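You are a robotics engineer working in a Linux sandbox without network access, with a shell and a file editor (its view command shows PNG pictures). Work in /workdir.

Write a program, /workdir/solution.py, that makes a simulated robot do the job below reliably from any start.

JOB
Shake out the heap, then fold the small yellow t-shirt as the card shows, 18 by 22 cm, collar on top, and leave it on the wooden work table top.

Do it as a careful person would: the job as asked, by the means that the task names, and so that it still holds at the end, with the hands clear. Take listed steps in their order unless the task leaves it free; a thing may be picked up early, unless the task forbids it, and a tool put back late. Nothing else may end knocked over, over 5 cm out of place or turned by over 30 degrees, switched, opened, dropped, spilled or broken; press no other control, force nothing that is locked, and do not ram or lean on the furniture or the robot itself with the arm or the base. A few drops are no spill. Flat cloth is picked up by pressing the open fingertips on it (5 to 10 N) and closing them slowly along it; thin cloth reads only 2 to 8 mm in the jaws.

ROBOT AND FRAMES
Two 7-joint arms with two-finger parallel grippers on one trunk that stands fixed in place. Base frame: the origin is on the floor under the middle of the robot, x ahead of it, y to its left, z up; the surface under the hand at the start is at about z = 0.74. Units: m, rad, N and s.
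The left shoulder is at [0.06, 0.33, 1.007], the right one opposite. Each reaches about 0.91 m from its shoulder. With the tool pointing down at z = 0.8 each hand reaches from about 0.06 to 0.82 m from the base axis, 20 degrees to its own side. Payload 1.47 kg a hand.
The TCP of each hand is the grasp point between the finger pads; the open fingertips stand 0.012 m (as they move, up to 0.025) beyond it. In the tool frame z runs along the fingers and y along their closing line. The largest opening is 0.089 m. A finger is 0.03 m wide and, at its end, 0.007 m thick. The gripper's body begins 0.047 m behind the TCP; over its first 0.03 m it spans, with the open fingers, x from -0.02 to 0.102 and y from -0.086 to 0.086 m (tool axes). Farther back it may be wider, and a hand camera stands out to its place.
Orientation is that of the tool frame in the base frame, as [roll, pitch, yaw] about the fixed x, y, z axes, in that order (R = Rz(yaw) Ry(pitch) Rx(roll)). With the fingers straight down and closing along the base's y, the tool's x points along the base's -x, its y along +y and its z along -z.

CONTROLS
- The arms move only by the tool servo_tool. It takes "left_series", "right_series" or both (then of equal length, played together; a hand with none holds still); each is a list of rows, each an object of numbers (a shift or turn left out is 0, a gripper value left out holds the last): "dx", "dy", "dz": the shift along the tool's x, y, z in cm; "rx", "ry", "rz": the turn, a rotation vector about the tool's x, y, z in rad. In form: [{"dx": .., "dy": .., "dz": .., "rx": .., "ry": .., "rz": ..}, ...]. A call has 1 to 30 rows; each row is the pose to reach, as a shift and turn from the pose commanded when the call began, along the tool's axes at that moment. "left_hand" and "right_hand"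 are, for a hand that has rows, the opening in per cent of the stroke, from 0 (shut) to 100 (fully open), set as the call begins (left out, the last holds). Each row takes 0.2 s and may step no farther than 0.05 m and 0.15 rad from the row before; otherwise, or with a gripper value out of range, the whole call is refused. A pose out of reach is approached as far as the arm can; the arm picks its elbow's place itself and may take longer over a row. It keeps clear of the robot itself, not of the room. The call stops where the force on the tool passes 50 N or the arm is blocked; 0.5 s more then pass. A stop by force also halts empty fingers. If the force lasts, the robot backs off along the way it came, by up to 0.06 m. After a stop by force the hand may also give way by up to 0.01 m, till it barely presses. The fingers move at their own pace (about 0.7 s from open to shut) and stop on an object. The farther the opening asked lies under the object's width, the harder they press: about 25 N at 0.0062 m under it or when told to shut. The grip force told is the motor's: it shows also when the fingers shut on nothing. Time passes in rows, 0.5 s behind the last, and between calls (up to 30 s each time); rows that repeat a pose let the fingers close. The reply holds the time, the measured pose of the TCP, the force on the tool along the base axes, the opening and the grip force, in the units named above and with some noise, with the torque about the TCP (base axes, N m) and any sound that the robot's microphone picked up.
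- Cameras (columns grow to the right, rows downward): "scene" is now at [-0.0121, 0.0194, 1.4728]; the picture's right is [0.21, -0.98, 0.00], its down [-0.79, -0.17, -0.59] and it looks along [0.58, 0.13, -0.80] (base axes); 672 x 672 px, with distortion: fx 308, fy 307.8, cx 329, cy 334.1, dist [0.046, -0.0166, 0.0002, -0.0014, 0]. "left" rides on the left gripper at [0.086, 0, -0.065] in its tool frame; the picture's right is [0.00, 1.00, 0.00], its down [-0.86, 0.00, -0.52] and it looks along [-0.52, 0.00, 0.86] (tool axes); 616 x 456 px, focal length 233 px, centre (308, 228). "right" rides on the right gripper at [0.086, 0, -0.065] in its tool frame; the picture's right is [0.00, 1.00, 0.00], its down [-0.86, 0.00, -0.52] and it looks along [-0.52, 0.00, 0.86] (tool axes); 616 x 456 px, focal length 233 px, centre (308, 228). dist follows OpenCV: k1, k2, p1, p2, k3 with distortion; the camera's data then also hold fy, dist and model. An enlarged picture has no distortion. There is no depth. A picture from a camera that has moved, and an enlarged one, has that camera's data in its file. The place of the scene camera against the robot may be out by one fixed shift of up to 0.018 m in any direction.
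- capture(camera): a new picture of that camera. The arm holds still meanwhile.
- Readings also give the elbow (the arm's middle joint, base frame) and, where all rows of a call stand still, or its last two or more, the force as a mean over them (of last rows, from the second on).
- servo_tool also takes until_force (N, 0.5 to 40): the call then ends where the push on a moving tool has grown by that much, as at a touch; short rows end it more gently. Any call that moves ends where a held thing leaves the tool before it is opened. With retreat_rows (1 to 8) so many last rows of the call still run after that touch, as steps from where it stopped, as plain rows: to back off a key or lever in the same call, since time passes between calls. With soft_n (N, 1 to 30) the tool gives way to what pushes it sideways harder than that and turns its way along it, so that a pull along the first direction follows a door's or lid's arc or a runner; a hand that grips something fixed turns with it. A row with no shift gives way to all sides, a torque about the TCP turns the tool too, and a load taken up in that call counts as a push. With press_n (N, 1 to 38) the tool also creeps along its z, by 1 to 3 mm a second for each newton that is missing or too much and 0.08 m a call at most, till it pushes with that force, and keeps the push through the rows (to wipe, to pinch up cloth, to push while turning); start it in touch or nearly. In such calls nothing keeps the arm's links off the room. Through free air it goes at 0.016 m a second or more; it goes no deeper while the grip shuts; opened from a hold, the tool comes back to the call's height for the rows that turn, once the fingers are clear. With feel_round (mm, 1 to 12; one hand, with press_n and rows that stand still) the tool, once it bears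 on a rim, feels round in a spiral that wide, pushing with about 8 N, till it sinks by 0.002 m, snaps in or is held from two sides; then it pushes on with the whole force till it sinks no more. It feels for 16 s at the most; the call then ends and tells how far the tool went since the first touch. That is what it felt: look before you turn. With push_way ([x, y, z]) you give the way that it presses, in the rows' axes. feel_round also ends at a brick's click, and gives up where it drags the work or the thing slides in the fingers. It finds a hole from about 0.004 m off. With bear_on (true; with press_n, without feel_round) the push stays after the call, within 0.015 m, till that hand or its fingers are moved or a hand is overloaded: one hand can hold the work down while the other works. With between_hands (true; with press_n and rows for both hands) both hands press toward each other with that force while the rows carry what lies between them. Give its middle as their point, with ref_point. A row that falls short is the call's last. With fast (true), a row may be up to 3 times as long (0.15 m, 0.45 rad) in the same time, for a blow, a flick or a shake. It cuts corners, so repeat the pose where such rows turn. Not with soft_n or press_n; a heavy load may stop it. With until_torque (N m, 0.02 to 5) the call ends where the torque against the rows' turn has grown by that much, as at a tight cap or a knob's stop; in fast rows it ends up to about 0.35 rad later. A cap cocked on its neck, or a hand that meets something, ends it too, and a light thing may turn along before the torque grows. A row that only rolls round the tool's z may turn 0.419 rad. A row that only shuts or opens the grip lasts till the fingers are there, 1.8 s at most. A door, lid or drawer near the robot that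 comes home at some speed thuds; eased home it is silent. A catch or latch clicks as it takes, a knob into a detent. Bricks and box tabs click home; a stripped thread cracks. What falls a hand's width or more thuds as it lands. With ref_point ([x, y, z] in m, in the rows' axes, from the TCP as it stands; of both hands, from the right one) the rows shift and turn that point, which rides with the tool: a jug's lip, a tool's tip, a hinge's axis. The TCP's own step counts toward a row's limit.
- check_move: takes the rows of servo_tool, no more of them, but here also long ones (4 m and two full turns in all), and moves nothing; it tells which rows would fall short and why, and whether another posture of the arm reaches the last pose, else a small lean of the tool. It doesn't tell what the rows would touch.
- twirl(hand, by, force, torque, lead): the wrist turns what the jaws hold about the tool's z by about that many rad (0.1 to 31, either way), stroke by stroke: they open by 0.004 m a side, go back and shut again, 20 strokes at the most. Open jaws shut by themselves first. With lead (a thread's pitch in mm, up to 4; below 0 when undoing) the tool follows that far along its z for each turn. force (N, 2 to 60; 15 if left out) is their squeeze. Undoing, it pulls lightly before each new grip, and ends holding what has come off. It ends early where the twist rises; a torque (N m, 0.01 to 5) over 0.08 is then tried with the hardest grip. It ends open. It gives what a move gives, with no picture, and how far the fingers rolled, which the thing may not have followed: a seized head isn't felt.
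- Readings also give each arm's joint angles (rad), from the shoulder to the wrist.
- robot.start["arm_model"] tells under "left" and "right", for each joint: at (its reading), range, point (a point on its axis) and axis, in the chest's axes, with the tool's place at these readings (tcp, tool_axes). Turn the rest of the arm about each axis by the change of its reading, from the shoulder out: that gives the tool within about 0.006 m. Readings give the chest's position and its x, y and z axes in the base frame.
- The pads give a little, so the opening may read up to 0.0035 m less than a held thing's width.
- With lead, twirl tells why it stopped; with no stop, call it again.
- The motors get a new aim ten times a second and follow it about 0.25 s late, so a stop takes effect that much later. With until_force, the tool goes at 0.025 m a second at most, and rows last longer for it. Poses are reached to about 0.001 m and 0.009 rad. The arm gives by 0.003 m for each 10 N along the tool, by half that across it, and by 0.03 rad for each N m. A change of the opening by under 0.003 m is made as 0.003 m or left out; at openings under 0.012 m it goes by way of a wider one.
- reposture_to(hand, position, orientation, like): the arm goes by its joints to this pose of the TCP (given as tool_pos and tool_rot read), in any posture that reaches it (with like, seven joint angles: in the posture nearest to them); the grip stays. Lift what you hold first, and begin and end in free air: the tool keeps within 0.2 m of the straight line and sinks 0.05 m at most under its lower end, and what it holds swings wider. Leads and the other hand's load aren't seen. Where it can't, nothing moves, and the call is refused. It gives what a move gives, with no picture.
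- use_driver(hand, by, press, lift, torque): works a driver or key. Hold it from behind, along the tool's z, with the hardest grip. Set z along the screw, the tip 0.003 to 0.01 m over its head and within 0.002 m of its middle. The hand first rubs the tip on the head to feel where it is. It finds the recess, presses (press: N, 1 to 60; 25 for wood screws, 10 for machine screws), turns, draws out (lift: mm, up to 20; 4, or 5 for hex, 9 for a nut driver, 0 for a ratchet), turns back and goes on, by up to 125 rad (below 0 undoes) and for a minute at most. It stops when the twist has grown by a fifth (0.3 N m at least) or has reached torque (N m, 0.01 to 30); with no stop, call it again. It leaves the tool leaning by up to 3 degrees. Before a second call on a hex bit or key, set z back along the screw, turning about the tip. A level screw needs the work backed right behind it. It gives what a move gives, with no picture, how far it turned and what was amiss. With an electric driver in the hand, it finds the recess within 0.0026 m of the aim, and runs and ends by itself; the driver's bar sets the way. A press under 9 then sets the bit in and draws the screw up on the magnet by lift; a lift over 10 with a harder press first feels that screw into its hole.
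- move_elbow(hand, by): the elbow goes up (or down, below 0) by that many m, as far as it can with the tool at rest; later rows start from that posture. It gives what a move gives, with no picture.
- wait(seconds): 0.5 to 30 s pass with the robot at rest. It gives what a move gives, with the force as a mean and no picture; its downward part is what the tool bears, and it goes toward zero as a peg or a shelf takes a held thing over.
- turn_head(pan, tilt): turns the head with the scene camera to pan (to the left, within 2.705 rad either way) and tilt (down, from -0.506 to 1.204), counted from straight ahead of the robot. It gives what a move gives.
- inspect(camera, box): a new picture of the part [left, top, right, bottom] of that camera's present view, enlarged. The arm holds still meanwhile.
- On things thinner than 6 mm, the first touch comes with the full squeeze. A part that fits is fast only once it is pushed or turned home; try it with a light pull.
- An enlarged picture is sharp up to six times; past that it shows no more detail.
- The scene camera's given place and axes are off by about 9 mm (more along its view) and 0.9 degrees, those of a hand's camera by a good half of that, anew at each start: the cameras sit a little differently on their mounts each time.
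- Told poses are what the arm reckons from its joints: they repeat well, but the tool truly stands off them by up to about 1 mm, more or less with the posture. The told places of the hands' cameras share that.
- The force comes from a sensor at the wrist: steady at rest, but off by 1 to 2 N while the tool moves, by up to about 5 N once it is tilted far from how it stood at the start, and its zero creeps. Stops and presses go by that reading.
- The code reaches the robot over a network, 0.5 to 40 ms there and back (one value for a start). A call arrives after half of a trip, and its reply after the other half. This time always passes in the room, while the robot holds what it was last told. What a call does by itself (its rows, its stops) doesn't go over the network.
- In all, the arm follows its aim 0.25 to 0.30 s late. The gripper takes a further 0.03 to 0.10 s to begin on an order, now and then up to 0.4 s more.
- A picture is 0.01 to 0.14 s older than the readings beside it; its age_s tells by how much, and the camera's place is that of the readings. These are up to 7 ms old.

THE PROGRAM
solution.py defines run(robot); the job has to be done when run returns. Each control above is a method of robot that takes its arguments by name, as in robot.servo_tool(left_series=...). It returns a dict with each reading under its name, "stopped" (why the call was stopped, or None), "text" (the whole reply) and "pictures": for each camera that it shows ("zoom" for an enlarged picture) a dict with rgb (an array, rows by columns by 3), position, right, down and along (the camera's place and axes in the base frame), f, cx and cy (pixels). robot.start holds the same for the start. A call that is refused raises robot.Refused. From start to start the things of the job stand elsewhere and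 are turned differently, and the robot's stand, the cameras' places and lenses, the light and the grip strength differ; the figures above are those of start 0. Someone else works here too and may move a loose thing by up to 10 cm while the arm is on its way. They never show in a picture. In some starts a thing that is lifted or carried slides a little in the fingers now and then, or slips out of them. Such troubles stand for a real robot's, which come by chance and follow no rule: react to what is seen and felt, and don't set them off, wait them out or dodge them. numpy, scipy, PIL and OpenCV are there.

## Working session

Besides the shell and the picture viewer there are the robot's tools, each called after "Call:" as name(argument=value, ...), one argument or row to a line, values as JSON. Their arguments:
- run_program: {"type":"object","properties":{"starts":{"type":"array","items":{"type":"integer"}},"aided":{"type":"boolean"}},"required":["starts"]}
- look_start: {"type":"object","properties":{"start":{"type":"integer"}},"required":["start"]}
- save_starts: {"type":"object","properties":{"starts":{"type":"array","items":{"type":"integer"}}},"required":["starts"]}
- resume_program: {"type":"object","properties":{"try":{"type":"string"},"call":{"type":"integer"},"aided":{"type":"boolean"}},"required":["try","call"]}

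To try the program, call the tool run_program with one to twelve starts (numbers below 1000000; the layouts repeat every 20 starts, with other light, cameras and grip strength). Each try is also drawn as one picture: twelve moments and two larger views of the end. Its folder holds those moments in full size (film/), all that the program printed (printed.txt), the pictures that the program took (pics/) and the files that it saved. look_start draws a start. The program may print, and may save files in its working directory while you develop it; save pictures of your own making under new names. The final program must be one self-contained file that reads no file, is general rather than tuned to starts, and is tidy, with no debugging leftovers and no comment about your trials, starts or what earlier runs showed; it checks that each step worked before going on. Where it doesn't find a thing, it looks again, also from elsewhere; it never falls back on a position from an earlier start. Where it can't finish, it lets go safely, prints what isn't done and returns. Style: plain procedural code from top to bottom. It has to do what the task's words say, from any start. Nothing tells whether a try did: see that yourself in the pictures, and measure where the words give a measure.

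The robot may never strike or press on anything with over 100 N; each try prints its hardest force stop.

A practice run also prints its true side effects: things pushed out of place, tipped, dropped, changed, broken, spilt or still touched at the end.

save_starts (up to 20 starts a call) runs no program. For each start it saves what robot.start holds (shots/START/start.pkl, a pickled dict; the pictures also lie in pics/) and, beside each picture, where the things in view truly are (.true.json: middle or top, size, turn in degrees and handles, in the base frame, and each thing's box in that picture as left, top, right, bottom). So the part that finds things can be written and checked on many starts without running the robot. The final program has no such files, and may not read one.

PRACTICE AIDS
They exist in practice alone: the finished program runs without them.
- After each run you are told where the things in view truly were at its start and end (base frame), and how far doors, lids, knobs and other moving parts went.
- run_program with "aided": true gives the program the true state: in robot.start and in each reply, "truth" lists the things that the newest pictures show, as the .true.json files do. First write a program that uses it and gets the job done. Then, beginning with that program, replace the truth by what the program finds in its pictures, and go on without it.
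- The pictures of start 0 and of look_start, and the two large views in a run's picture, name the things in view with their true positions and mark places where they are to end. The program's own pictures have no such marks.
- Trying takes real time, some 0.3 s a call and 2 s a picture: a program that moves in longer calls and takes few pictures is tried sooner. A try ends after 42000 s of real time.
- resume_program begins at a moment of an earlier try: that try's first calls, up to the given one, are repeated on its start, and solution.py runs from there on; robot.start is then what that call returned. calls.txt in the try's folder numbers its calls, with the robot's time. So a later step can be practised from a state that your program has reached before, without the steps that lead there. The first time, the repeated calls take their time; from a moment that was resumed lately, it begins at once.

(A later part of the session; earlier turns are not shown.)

View /workdir/tmp/s0.png

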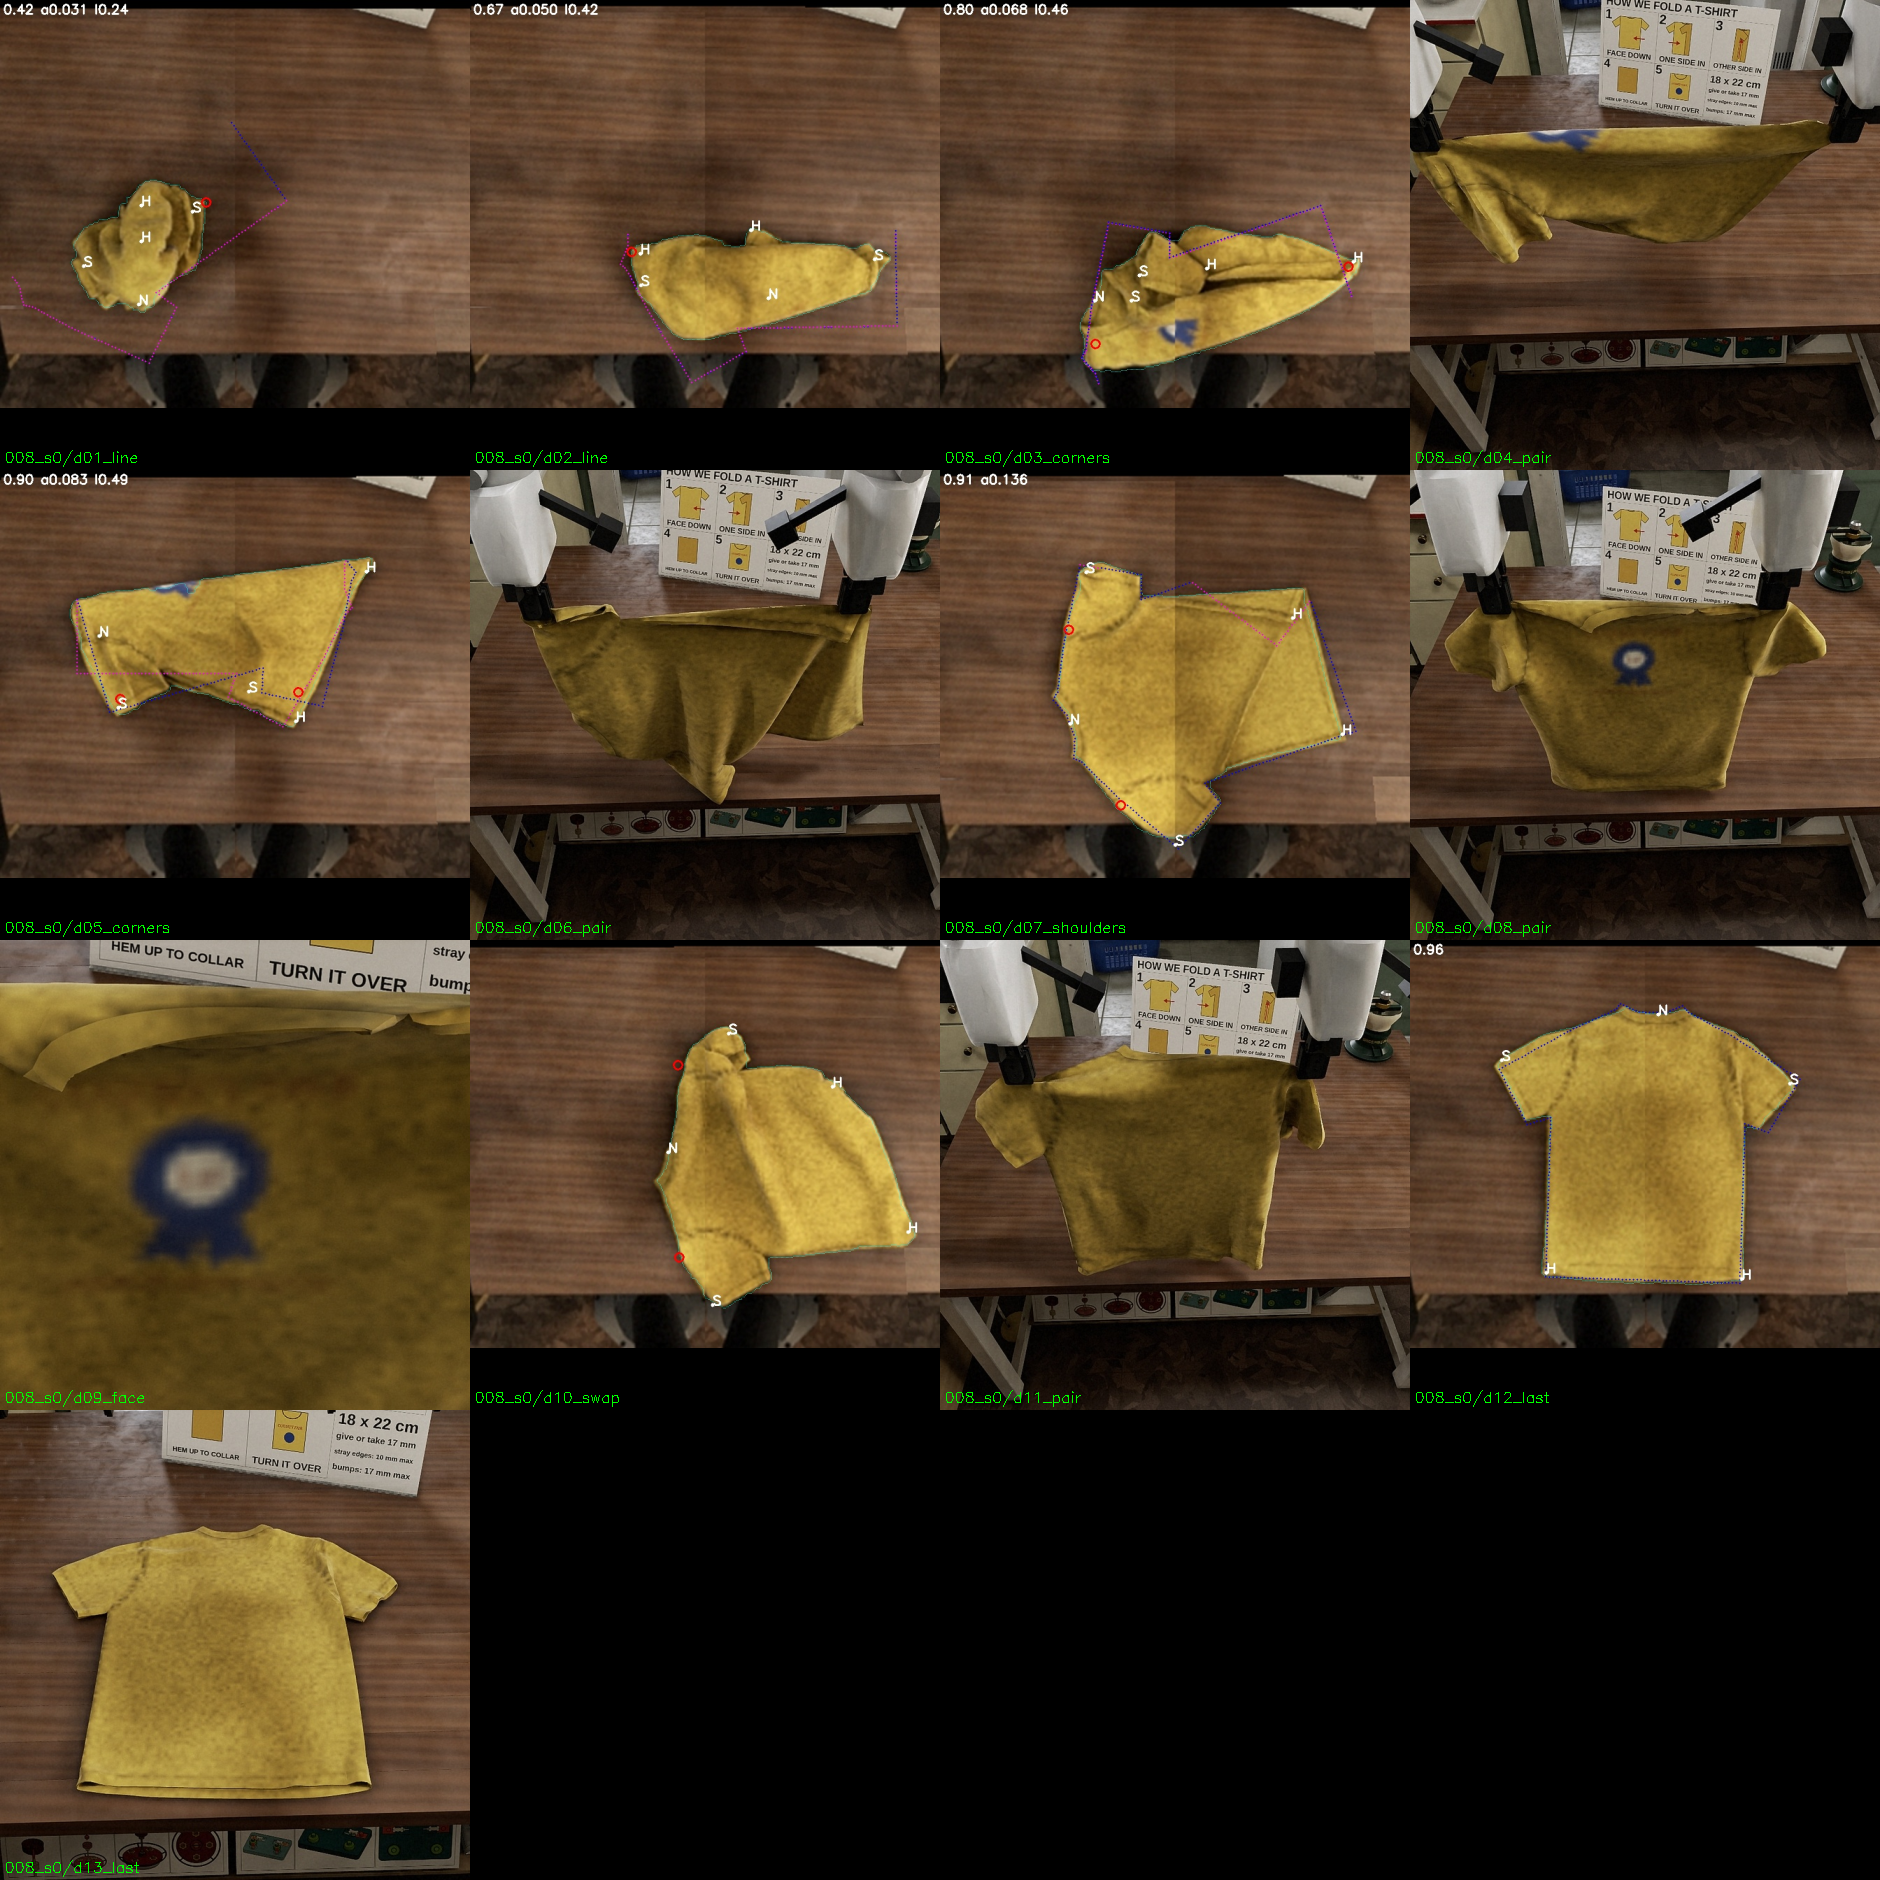

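View /workdir/tmp/s1.png

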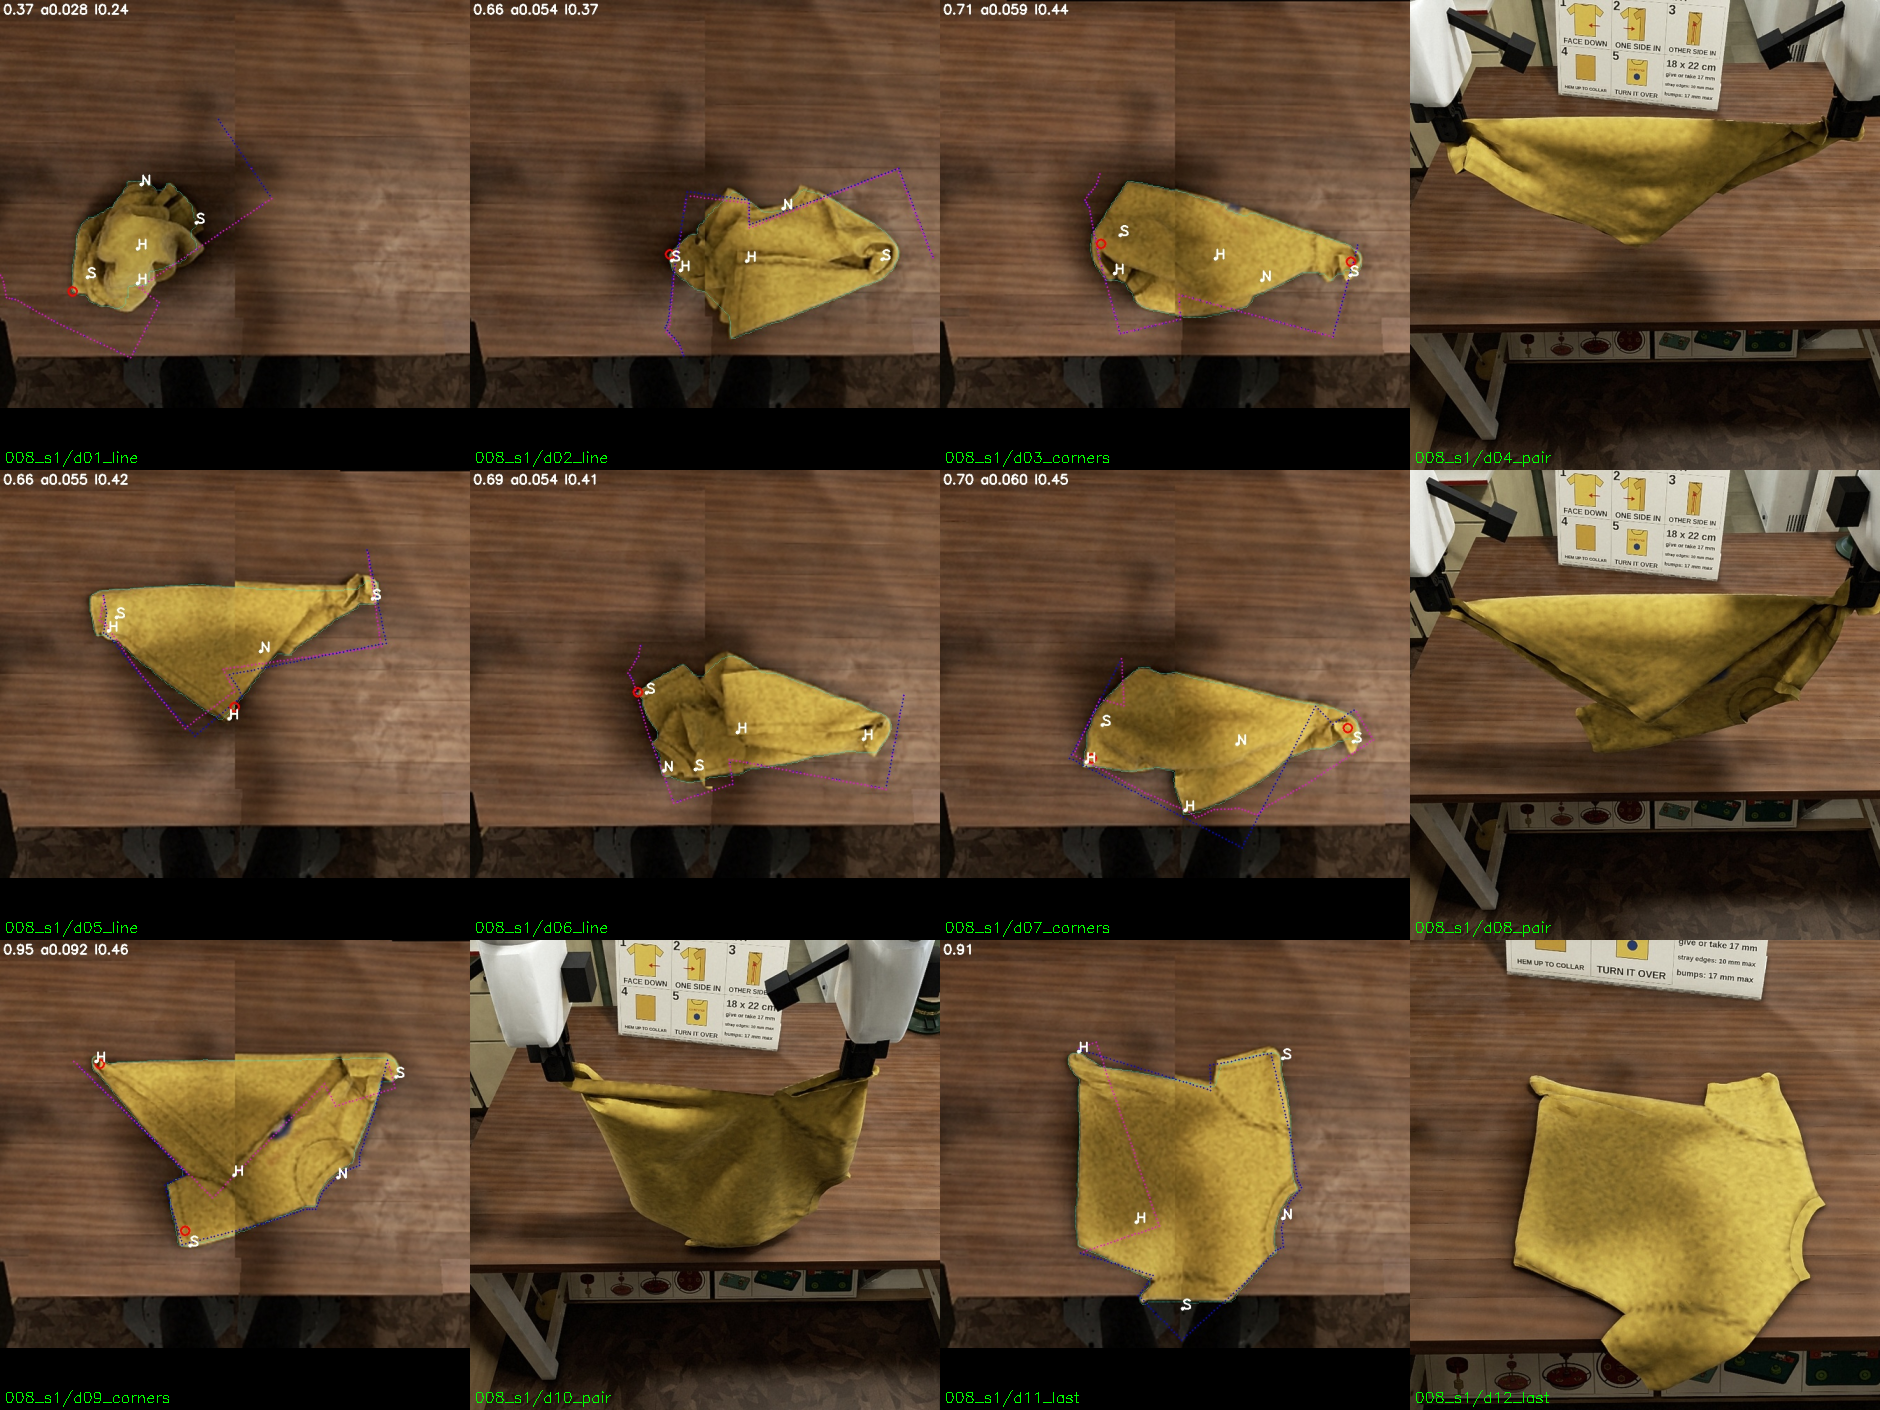

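View /workdir/tmp/s2.png

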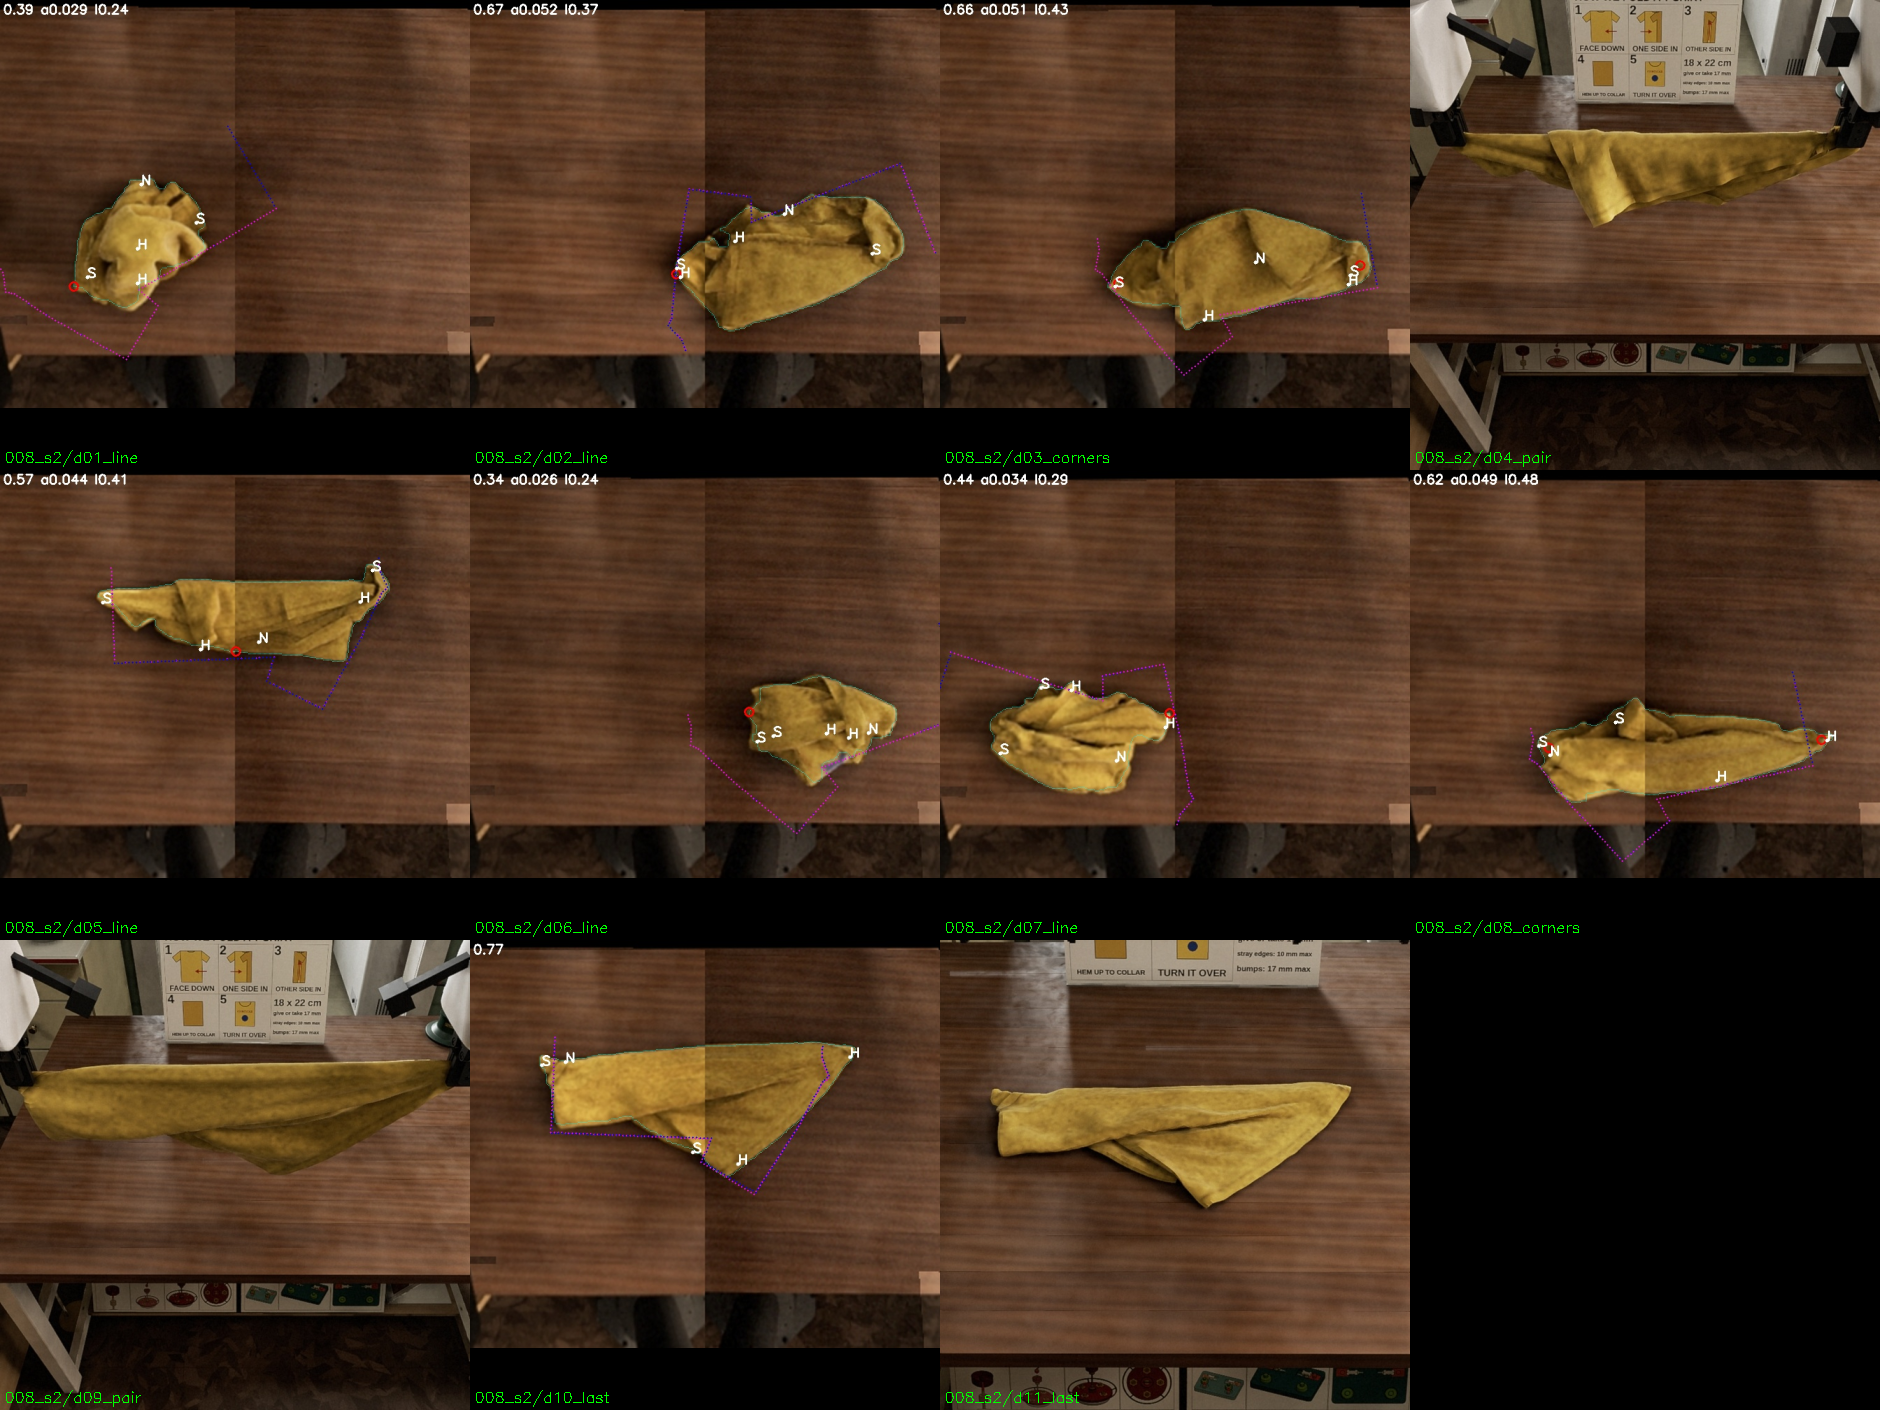

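View /workdir/tmp/s4.png

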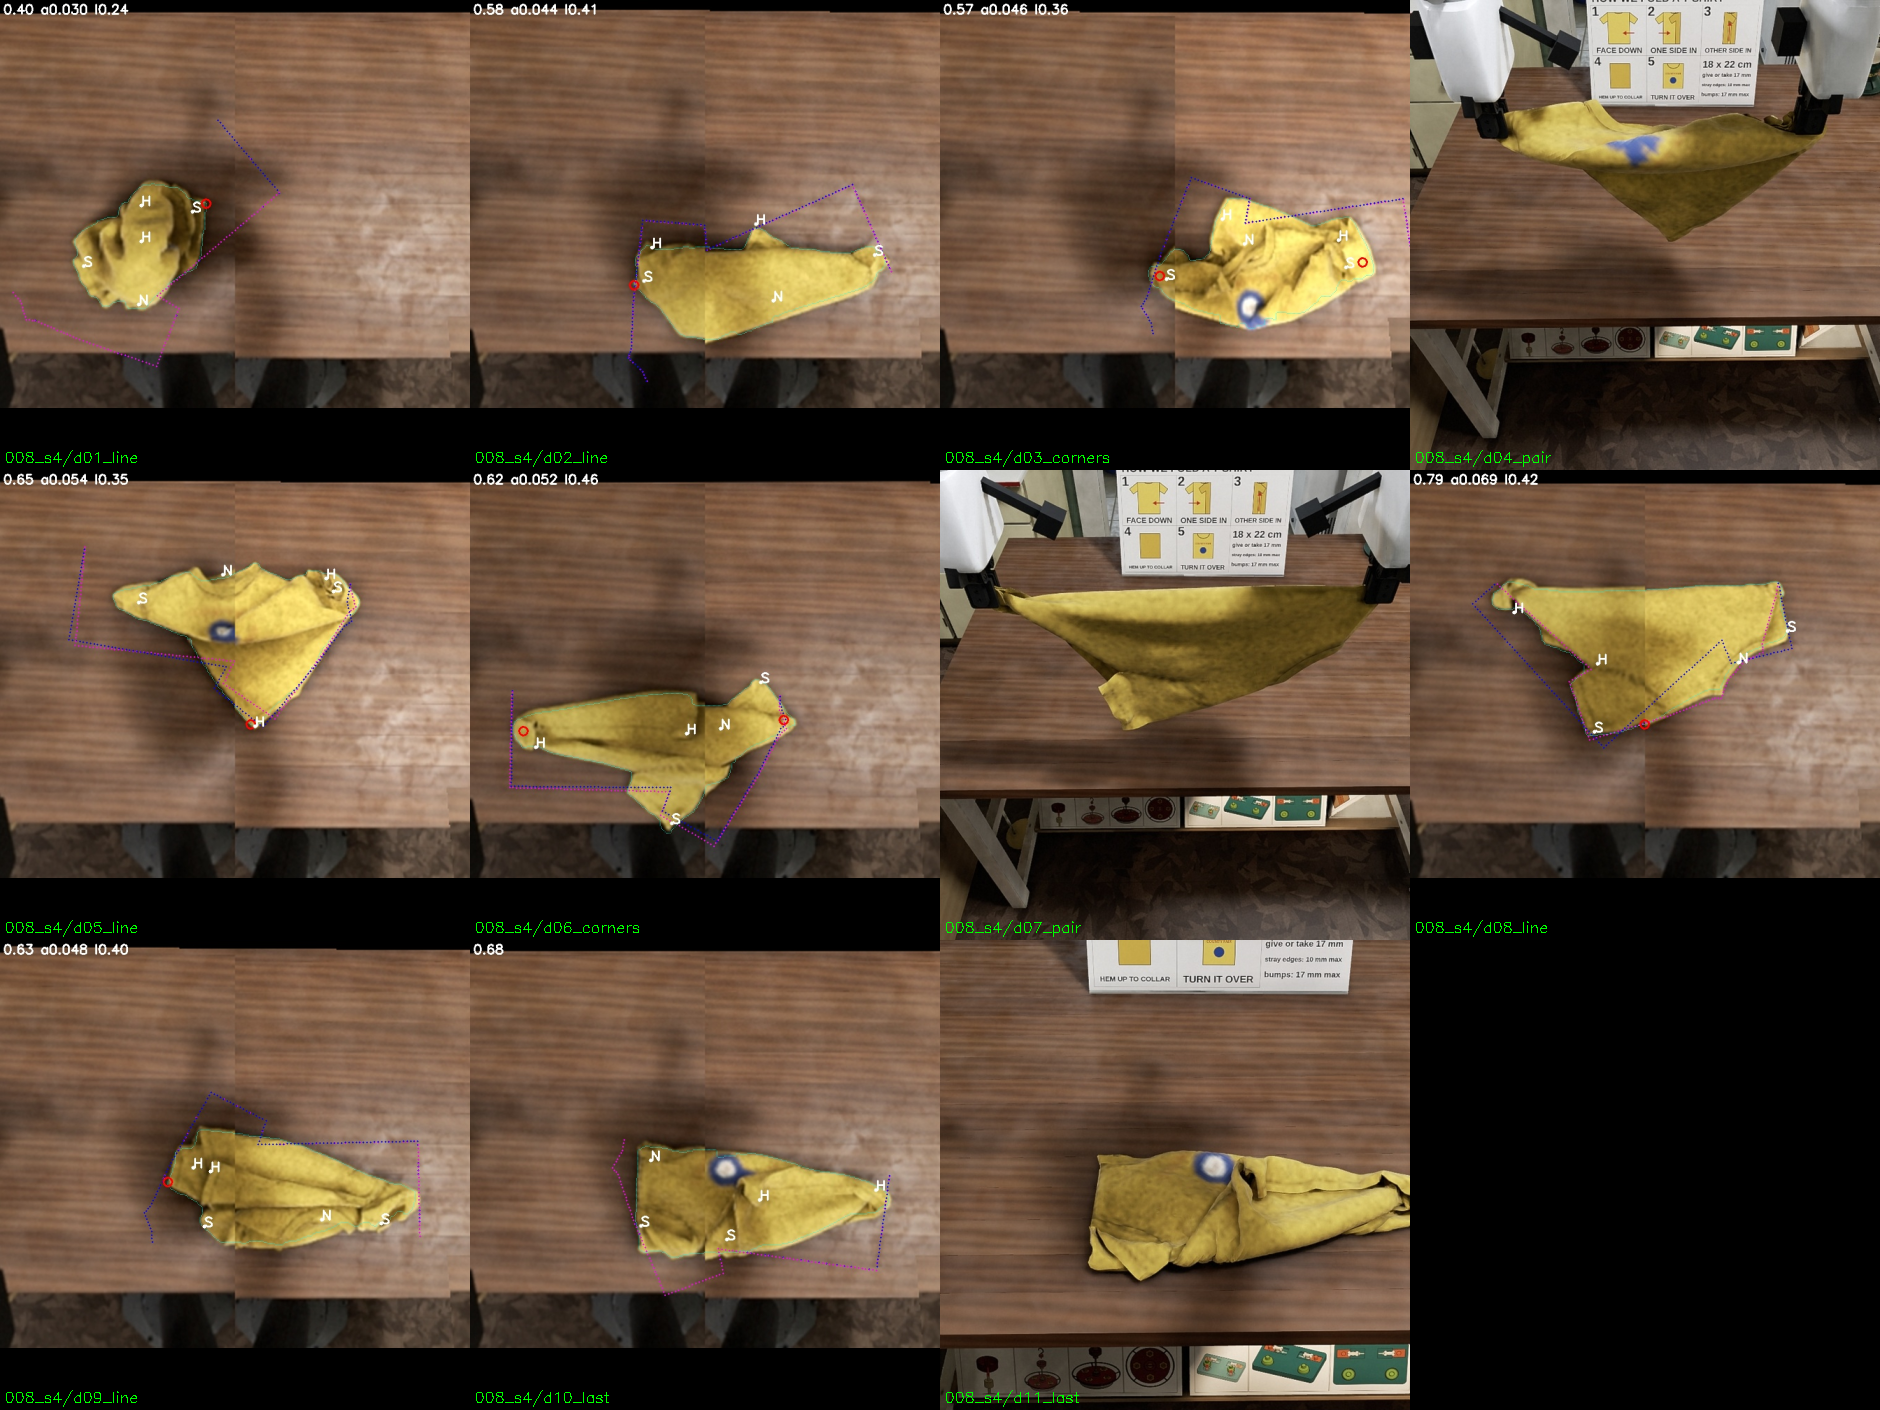

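```bash
cd /workdir; for s in 0 1 2 4; do echo "--- $s"; grep -E "^==|closed|pressed|hanging|shaken" runs/008_start$s/log.txt | sed -E 's/\(np.float64.*//' | cut -c1-170; done; which gcc g++ cc clang tcc; nproc; python3 -c "import numba" 
```

```text
--- 0
== ['heap'] 0.416 [0.652, 0.196, 2.185, 4.712, -0.0] [
  pressed t 28.8 | l [0.645, 0.065, 0.743] F [-0.7, 0.7, 4.9] w 0.036 | r [0.4, -0.46, 1.119] F [0.1, 0.1, -0.2] w 0.0351
  closed t 34.8 | l [0.646, 0.064, 0.744] F [1.1, 0.9, 6.0] w 0.0064 | r [0.4, -0.46, 1.119] F [0.0, -0.1, 0.0] w 0.0351
  hanging t 39.0 | l [0.539, 0.252, 1.347] F [-0.1, 0.2, -0.5] w 0.0036 | r [0.4, -0.46, 1.119] F [0.3, 0.3, -0.2] w 0.0351
== ['heap', 'line'] 0.667 [0.607, -0.077, 1.587, 4.712, 0.0] [
  pressed t 53.9 | l [0.565, 0.103, 0.741] F [-1.4, 0.4, 6.9] w 0.0351 | r [0.401, -0.46, 1.119] F [-0.1, 0.0, -0.1] w 0.0356
  closed t 59.9 | l [0.566, 0.103, 0.743] F [-0.1, -0.3, 6.1] w 0.0032 | r [0.401, -0.46, 1.119] F [0.2, 0.1, -0.3] w 0.0356
  hanging t 63.8 | l [0.539, 0.248, 1.348] F [0.1, -0.4, -0.7] w 0.0028 | r [0.401, -0.46, 1.119] F [0.1, 0.1, 0.0] w 0.0356
== ['heap', 'line', 'line'] 0.797 [0.425, -0.068, 1.901, 1.572, 0.001] [
  pressed t 78.4 | l [0.425, 0.129, 0.745] F [-1.0, -0.7, 4.6] w 0.0351 | r [0.551, -0.279, 0.742] F [-0.8, -0.2, 4.3] w 0.036
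  closed t 84.4 | l [0.426, 0.128, 0.745] F [0.9, -0.5, 5.6] w 0.0036 | r [0.552, -0.279, 0.742] F [-1.3, 1.0, 6.7] w 0.0036
  shaken t 91.4 | l [0.428, 0.238, 1.132] F [-0.6, -2.0, -0.5] w 0.0032 | r [0.428, -0.239, 1.132] F [-0.2, 2.1, -0.1] w 0.0036
== ['heap', 'line', 'line', 'corners'] 0.899 [0.804, 0.026, 4.993, 1.43, 0.002] [
  pressed t 107.5 | l [0.612, 0.187, 0.742] F [-1.5, 0.5, 5.8] w 0.036 | r [0.623, -0.1, 0.743] F [-0.5, -0.9, 6.6] w 0.0356
  closed t 110.0 | l [0.612, 0.186, 0.742] F [-0.5, 0.5, 5.9] w 0.0032 | r [0.623, -0.099, 0.743] F [0.3, 0.3, 5.1] w 0.0032
  shaken t 119.0 | l [0.428, 0.18, 1.132] F [-0.2, -2.3, 0.3] w 0.0028 | r [0.428, -0.181, 1.132] F [0.0, 1.9, 0.2] w 0.0028
== ['heap', 'line', 'line', 'corners', 'corners'] 0.912 [0.632, -0.022, 1.904, 4.225, 0.166] [
  pressed t 134.3 | l [0.722, 0.173, 0.741] F [-1.0, -0.3, 5.2] w 0.036 | r [0.438, 0.091, 0.747] F [-0.8, -0.5, 4.6] w 0.036
  closed t 135.8 | l [0.723, 0.172, 0.742] F [-1.0, -1.1, 6.2] w 0.0028 | r [0.44, 0.091, 0.747] F [0.1, -1.9, 6.5] w 0.002
  shaken t 142.6 | l [0.428, 0.155, 1.168] F [0.2, -1.3, -0.4] w 0.0028 | r [0.428, -0.155, 1.167] F [0.2, 0.9, -0.5] w 0.002
  pressed t 159.4 | l [0.479, 0.036, 0.746] F [-0.8, 0.3, 3.1] w 0.0351 | r [0.791, 0.03, 0.75] F [-0.3, -0.6, 3.1] w 0.036
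  closed t 161.3 | l [0.48, 0.034, 0.747] F [-0.4, -1.0, 4.8] w 0.002 | r [0.793, 0.031, 0.75] F [-0.1, -1.0, 6.0] w 0.0024
  shaken t 167.4 | l [0.428, 0.164, 1.167] F [0.3, -1.0, -0.4] w 0.002 | r [0.428, -0.166, 1.168] F [0.3, 1.0, -0.5] w 0.0024
== ['heap', 'line', 'line', 'corners', 'corners', 'shoulders'] 0.96 [0.661, -0.003, -0.032, 1.797, 0.217] [
--- 1
== ['heap'] 0.372 [0.661, 0.22, 2.165, 4.712, 0.0] [
  pressed t 29.5 | l [0.52, 0.248, 0.743] F [-1.1, 0.7, 6.2] w 0.036 | r [0.399, -0.46, 1.12] F [0.0, -0.2, 0.4] w 0.036
  closed t 31.8 | l [0.521, 0.248, 0.744] F [-0.2, -0.6, 5.2] w 0.004 | r [0.399, -0.46, 1.12] F [0.0, -0.1, 0.4] w 0.036
  hanging t 35.8 | l [0.535, 0.249, 1.348] F [-0.3, 0.2, -0.6] w 0.0032 | r [0.399, -0.46, 1.12] F [-0.4, -0.3, 0.1] w 0.036
== ['heap', 'line'] 0.663 [0.48, -0.153, 1.935, 1.578, 0.002] [
  pressed t 51.6 | l [0.567, 0.039, 0.744] F [-0.8, 0.5, 6.1] w 0.036 | r [0.4, -0.46, 1.122] F [-0.1, 0.3, 0.2] w 0.036
  closed t 54.0 | l [0.566, 0.038, 0.744] F [-1.0, 0.6, 6.0] w 0.004 | r [0.4, -0.46, 1.122] F [-0.1, 0.4, 0.2] w 0.036
  hanging t 58.9 | l [0.536, 0.251, 1.346] F [-0.6, 0.3, -0.2] w 0.004 | r [0.4, -0.46, 1.121] F [-0.2, -0.1, -0.1] w 0.036
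== ['heap', 'line', 'line'] 0.712 [0.648, -0.074, 1.304, 4.711, 0.0] [
  pressed t 74.1 | l [0.586, 0.119, 0.745] F [-0.9, -0.2, 3.7] w 0.036 | r [0.558, -0.284, 0.744] F [-0.5, -0.4, 3.9] w 0.0352
  closed t 75.6 | l [0.587, 0.119, 0.745] F [0.2, 0.8, 6.4] w 0.0045 | r [0.559, -0.284, 0.745] F [1.1, -0.2, 5.7] w 0.0067
  shaken t 82.6 | l [0.424, 0.219, 1.131] F [-0.2, -1.4, -0.1] w 0.0045 | r [0.424, -0.218, 1.131] F [-0.1, 1.3, -0.3] w 0.0065
== ['heap', 'line', 'line', 'corners'] 0.656 [0.809, 0.013, 1.77, 4.684, 0.004] [
  pressed t 98.0 | l [0.611, 0.015, 0.742] F [-1.5, 1.1, 6.4] w 0.0355 | r [0.399, -0.46, 1.121] F [-0.3, 0.1, 0.0] w 0.036
  closed t 100.4 | l [0.612, 0.014, 0.743] F [0.7, 0.0, 6.3] w 0.0032 | r [0.399, -0.46, 1.121] F [-0.2, 0.1, 0.0] w 0.036
  hanging t 104.5 | l [0.535, 0.249, 1.348] F [-0.4, 0.3, -0.5] w 0.0032 | r [0.4, -0.46, 1.121] F [-0.2, -0.1, -0.3] w 0.036
== ['heap', 'line', 'line', 'corners', 'line'] 0.687 [0.662, -0.095, 1.383, 4.712, -0.0] [
  pressed t 117.6 | l [0.618, 0.092, 0.742] F [-0.8, 0.3, 5.1] w 0.0365 | r [0.401, -0.46, 1.121] F [-0.2, 0.1, -0.2] w 0.036
  closed t 120.0 | l [0.619, 0.091, 0.743] F [0.2, -0.2, 6.7] w 0.0035 | r [0.401, -0.46, 1.121] F [-0.3, 0.1, -0.1] w 0.036
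  hanging t 123.9 | l [0.537, 0.25, 1.348] F [-0.2, 0.2, -0.4] w 0.0035 | r [0.401, -0.459, 1.121] F [-0.5, -0.1, 0.2] w 0.036
== ['heap', 'line', 'line', 'corners', 'line', 'line'] 0.705 [0.646, -0.074, 5.803, 0.265, -0.006] [
  pressed t 139.8 | l [0.515, 0.135, 0.742] F [-0.7, -0.2, 4.8] w 0.036 | r [0.564, -0.278, 0.744] F [-0.9, -0.1, 4.8] w 0.036
  closed t 145.7 | l [0.516, 0.135, 0.742] F [0.6, -0.3, 4.7] w 0.0032 | r [0.565, -0.278, 0.745] F [-1.1, 0.9, 6.4] w 0.0067
  shaken t 153.5 | l [0.425, 0.236, 1.131] F [-0.3, -1.2, 0.4] w 0.0032 | r [0.424, -0.236, 1.131] F [0.0, 1.0, -0.5] w 0.0067
== ['heap', 'line', 'line', 'corners', 'line', 'line', 'corners'] 0.949 [0.733, -0.013, 3.927, 2.36, 0.052] [
  pressed t 168.3 | l [0.781, 0.22, 0.744] F [-1.4, -0.1, 4.8] w 0.036 | r [0.512, 0.083, 0.746] F [-1.4, 0.3, 5.5] w 0.0355
  closed t 169.9 | l [0.781, 0.219, 0.745] F [-0.9, -0.8, 6.5] w 0.0027 | r [0.515, 0.083, 0.746] F [1.2, -0.7, 5.8] w 0.0025
  shaken t 177.9 | l [0.424, 0.165, 1.13] F [-0.3, -0.6, 0.2] w 0.0027 | r [0.424, -0.165, 1.131] F [-0.1, 0.9, -0.4] w 0.0025
--- 2
== ['heap'] 0.392 [0.661, 0.212, 2.107, 4.712, 0.0] [
  pressed t 27.5 | l [0.529, 0.246, 0.745] F [-0.9, 0.5, 5.5] w 0.0353 | r [0.401, -0.46, 1.121] F [0.2, -0.1, 0.2] w 0.0355
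  closed t 29.8 | l [0.529, 0.245, 0.745] F [-1.1, -0.5, 5.7] w 0.0041 | r [0.401, -0.46, 1.121] F [0.0, -0.1, 0.1] w 0.0355
  hanging t 33.9 | l [0.536, 0.248, 1.348] F [0.0, -0.6, -0.7] w 0.0036 | r [0.401, -0.46, 1.121] F [0.0, 0.1, 0.3] w 0.0355
== ['heap', 'line'] 0.668 [0.486, -0.158, 1.944, 1.571, -0.0] [
  pressed t 48.1 | l [0.542, 0.029, 0.744] F [-1.1, 0.7, 6.2] w 0.0355 | r [0.399, -0.459, 1.12] F [0.1, 0.3, 0.2] w 0.0355
  closed t 50.4 | l [0.543, 0.029, 0.744] F [-0.1, 0.0, 6.0] w 0.0041 | r [0.399, -0.459, 1.12] F [0.2, 0.3, 0.1] w 0.0355
  hanging t 54.5 | l [0.536, 0.249, 1.348] F [0.4, -0.3, -0.7] w 0.0036 | r [0.399, -0.459, 1.12] F [0.0, 0.0, 0.3] w 0.0355
== ['heap', 'line', 'line'] 0.66 [0.631, -0.074, 1.741, 4.712, -0.0] [
  pressed t 68.8 | l [0.523, 0.092, 0.742] F [-1.2, 0.7, 6.3] w 0.036 | r [0.553, -0.298, 0.744] F [-0.8, 0.0, 5.2] w 0.0365
  closed t 70.9 | l [0.524, 0.092, 0.742] F [0.5, -0.4, 6.3] w 0.0036 | r [0.554, -0.298, 0.745] F [1.6, 0.6, 5.5] w 0.0065
  shaken t 79.1 | l [0.428, 0.223, 1.131] F [0.2, -1.9, -0.1] w 0.0036 | r [0.427, -0.223, 1.132] F [0.0, 2.0, -0.1] w 0.0065
== ['heap', 'line', 'line', 'corners'] 0.566 [0.834, -0.029, 4.748, 1.571, 0.0] [
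  pressed t 93.7 | l [0.713, -0.005, 0.749] F [-1.2, 0.0, 4.6] w 0.036 | r [0.401, -0.46, 1.12] F [0.0, 0.1, 0.1] w 0.0353
  closed t 96.1 | l [0.715, -0.004, 0.749] F [0.4, 0.0, 6.0] w 0.0041 | r [0.401, -0.46, 1.12] F [-0.1, 0.2, -0.1] w 0.0353
  hanging t 100.2 | l [0.543, 0.248, 1.348] F [0.1, -0.5, -0.4] w 0.0041 | r [0.401, -0.46, 1.12] F [-0.2, 0.3, 0.2] w 0.0353
== ['heap', 'line', 'line', 'corners', 'line'] 0.345 [0.657, -0.161, 1.921, 4.712, -0.0] [
  pressed t 114.9 | l [0.4, 0.46, 1.122] F [-0.2, -0.3, 0.1] w 0.0355 | r [0.588, -0.088, 0.748] F [-0.9, 0.3, 5.4] w 0.036
  closed t 116.8 | l [0.4, 0.46, 1.122] F [0.3, -0.4, 0.0] w 0.0355 | r [0.588, -0.087, 0.748] F [-0.5, 0.6, 6.1] w 0.0055
  hanging t 121.5 | l [0.4, 0.46, 1.122] F [0.1, -0.2, -0.2] w 0.0355 | r [0.538, -0.251, 1.346] F [0.0, 0.3, -0.5] w 0.0048
== ['heap', 'line', 'line', 'corners', 'line', 'line'] 0.443 [0.466, 0.192, 4.402, 4.713, -0.0] [
  pressed t 136.5 | l [0.579, 0.024, 0.743] F [-0.2, 0.0, 5.1] w 0.036 | r [0.4, -0.459, 1.118] F [-0.2, 0.1, 0.0] w 0.036
  closed t 138.8 | l [0.58, 0.023, 0.744] F [0.2, 0.0, 6.1] w 0.0041 | r [0.4, -0.459, 1.118] F [-0.2, 0.0, 0.1] w 0.036
  hanging t 143.7 | l [0.539, 0.251, 1.345] F [0.1, -0.4, -0.8] w 0.0041 | r [0.4, -0.459, 1.119] F [-0.3, 0.1, -0.1] w 0.036
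== ['heap', 'line', 'line', 'corners', 'line', 'line', 'line'] 0.615 [0.608, -0.012, 1.783, 4.712, -0.0] [
  pressed t 157.9 | l [0.531, 0.156, 0.744] F [-0.8, 0.4, 5.1] w 0.0365 | r [0.546, -0.283, 0.742] F [-1.2, 0.1, 5.4] w 0.036
  closed t 163.9 | l [0.531, 0.155, 0.745] F [-1.2, -0.7, 6.5] w 0.0067 | r [0.546, -0.283, 0.742] F [-1.2, -0.2, 5.6] w 0.0041
  shaken t 169.8 | l [0.428, 0.247, 1.132] F [0.1, -1.8, 0.1] w 0.0041 | r [0.428, -0.247, 1.132] F [-0.4, 1.6, -0.4] w 0.0041
--- 4
== ['heap'] 0.4 [0.64, 0.206, 2.272, 4.712, 0.0] [
  pressed t 30.6 | l [0.643, 0.062, 0.745] F [-0.6, 1.1, 5.4] w 0.0353 | r [0.4, -0.457, 1.12] F [0.1, -0.2, 0.0] w 0.036
  closed t 36.6 | l [0.644, 0.061, 0.745] F [0.6, 0.9, 6.3] w 0.0049 | r [0.4, -0.457, 1.12] F [0.0, 0.1, -0.2] w 0.036
  hanging t 41.5 | l [0.535, 0.254, 1.345] F [-0.1, -0.2, -0.6] w 0.0038 | r [0.4, -0.458, 1.12] F [0.1, -0.4, -0.3] w 0.036
== ['heap', 'line'] 0.58 [0.445, -0.091, 1.991, 1.571, 0.0] [
  pressed t 55.6 | l [0.525, 0.098, 0.744] F [-1.3, 0.7, 5.2] w 0.036 | r [0.402, -0.462, 1.121] F [0.1, -0.2, -0.2] w 0.0357
  closed t 57.6 | l [0.526, 0.097, 0.744] F [-0.4, -0.9, 5.1] w 0.0056 | r [0.402, -0.462, 1.121] F [0.1, -0.2, 0.0] w 0.0357
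  hanging t 62.3 | l [0.536, 0.247, 1.348] F [0.1, -0.3, -1.0] w 0.0049 | r [0.402, -0.462, 1.121] F [-0.1, 0.0, -0.4] w 0.0357
== ['heap', 'line', 'line'] 0.571 [0.469, -0.164, 1.724, 1.57, 0.0] [
  pressed t 77.5 | l [0.535, 0.026, 0.744] F [0.1, 0.2, 4.4] w 0.036 | r [0.558, -0.301, 0.75] F [0.2, -0.8, 5.2] w 0.036
  closed t 79.5 | l [0.535, 0.025, 0.746] F [-0.7, 0.0, 6.7] w 0.0084 | r [0.559, -0.301, 0.752] F [1.8, -0.3, 6.5] w 0.0063
  shaken t 85.7 | l [0.424, 0.18, 1.131] F [-0.1, -0.9, -0.5] w 0.0084 | r [0.423, -0.18, 1.131] F [-0.1, 0.5, -0.4] w 0.0053
== ['heap', 'line', 'line', 'corners'] 0.651 [0.822, 0.016, 4.541, 1.607, 0.004] [
  pressed t 101.9 | l [0.4, 0.459, 1.124] F [0.0, -0.3, -0.1] w 0.0357 | r [0.587, -0.025, 0.743] F [-1.2, -1.4, 5.8] w 0.036
  closed t 103.2 | l [0.4, 0.459, 1.124] F [-0.1, -0.2, 0.0] w 0.0357 | r [0.588, -0.026, 0.743] F [-0.3, -0.8, 5.8] w 0.0032
  hanging t 107.5 | l [0.4, 0.46, 1.124] F [0.0, 0.0, 0.2] w 0.0357 | r [0.534, -0.251, 1.348] F [0.3, -0.4, -0.6] w 0.0032
== ['heap', 'line', 'line', 'corners', 'line'] 0.617 [0.624, 0.083, 4.704, 1.562, -0.003] [
  pressed t 121.2 | l [0.559, 0.294, 0.744] F [-0.4, 0.0, 4.7] w 0.036 | r [0.577, -0.125, 0.744] F [-1.4, -0.9, 5.7] w 0.036
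  closed t 123.1 | l [0.56, 0.293, 0.745] F [1.3, -0.1, 5.8] w 0.0063 | r [0.577, -0.124, 0.744] F [-1.6, -0.4, 6.4] w 0.0053
  shaken t 130.0 | l [0.425, 0.225, 1.131] F [0.0, -1.6, -0.3] w 0.0059 | r [0.424, -0.225, 1.132] F [0.2, 1.0, -0.4] w 0.0053
== ['heap', 'line', 'line', 'corners', 'line', 'corners'] 0.785 [0.803, 0.003, 5.45, 0.833, -0.005] [
  pressed t 146.1 | l [0.587, 0.006, 0.742] F [-1.3, 0.3, 5.8] w 0.036 | r [0.403, -0.459, 1.12] F [-0.1, -0.5, -0.1] w 0.036
  closed t 148.5 | l [0.588, 0.006, 0.743] F [-0.1, -0.1, 6.3] w 0.0038 | r [0.403, -0.459, 1.12] F [-0.2, -0.5, -0.3] w 0.036
  hanging t 152.6 | l [0.537, 0.248, 1.349] F [-0.1, -0.2, -0.7] w 0.0038 | r [0.403, -0.459, 1.12] F [-0.1, -0.2, 0.1] w 0.036
== ['heap', 'line', 'line', 'corners', 'line', 'corners', 'line'] 0.63 [0.494, -0.068, 1.592, 1.57, 0.0] [
  pressed t 166.2 | l [0.595, 0.092, 0.742] F [-1.5, 0.6, 5.4] w 0.0357 | r [0.399, -0.46, 1.121] F [-0.2, -0.2, 0.0] w 0.0357
  closed t 168.5 | l [0.596, 0.091, 0.742] F [-0.4, 0.2, 6.6] w 0.0032 | r [0.399, -0.46, 1.121] F [0.2, -0.4, -0.1] w 0.0357
  hanging t 172.6 | l [0.535, 0.248, 1.348] F [0.1, -0.3, -1.0] w 0.0028 | r [0.399, -0.46, 1.121] F [-0.4, -0.4, -0.5] w 0.0357
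2which: no gcc in (/usr/local/sbin:/usr/local/bin:/usr/sbin:/usr/bin:/sbin:/bin)
which: no g++ in (/usr/local/sbin:/usr/local/bin:/usr/sbin:/usr/bin:/sbin:/bin)
which: no cc in (/usr/local/sbin:/usr/local/bin:/usr/sbin:/usr/bin:/sbin:/bin)
which: no clang in (/usr/local/sbin:/usr/local/bin:/usr/sbin:/usr/bin:/sbin:/bin)
which: no tcc in (/usr/local/sbin:/usr/local/bin:/usr/sbin:/usr/bin:/sbin:/bin)
Traceback (most recent call last):
  File "<string>", line 1, in <module>
    import numba
ModuleNotFoundError: No module named 'numba'
```

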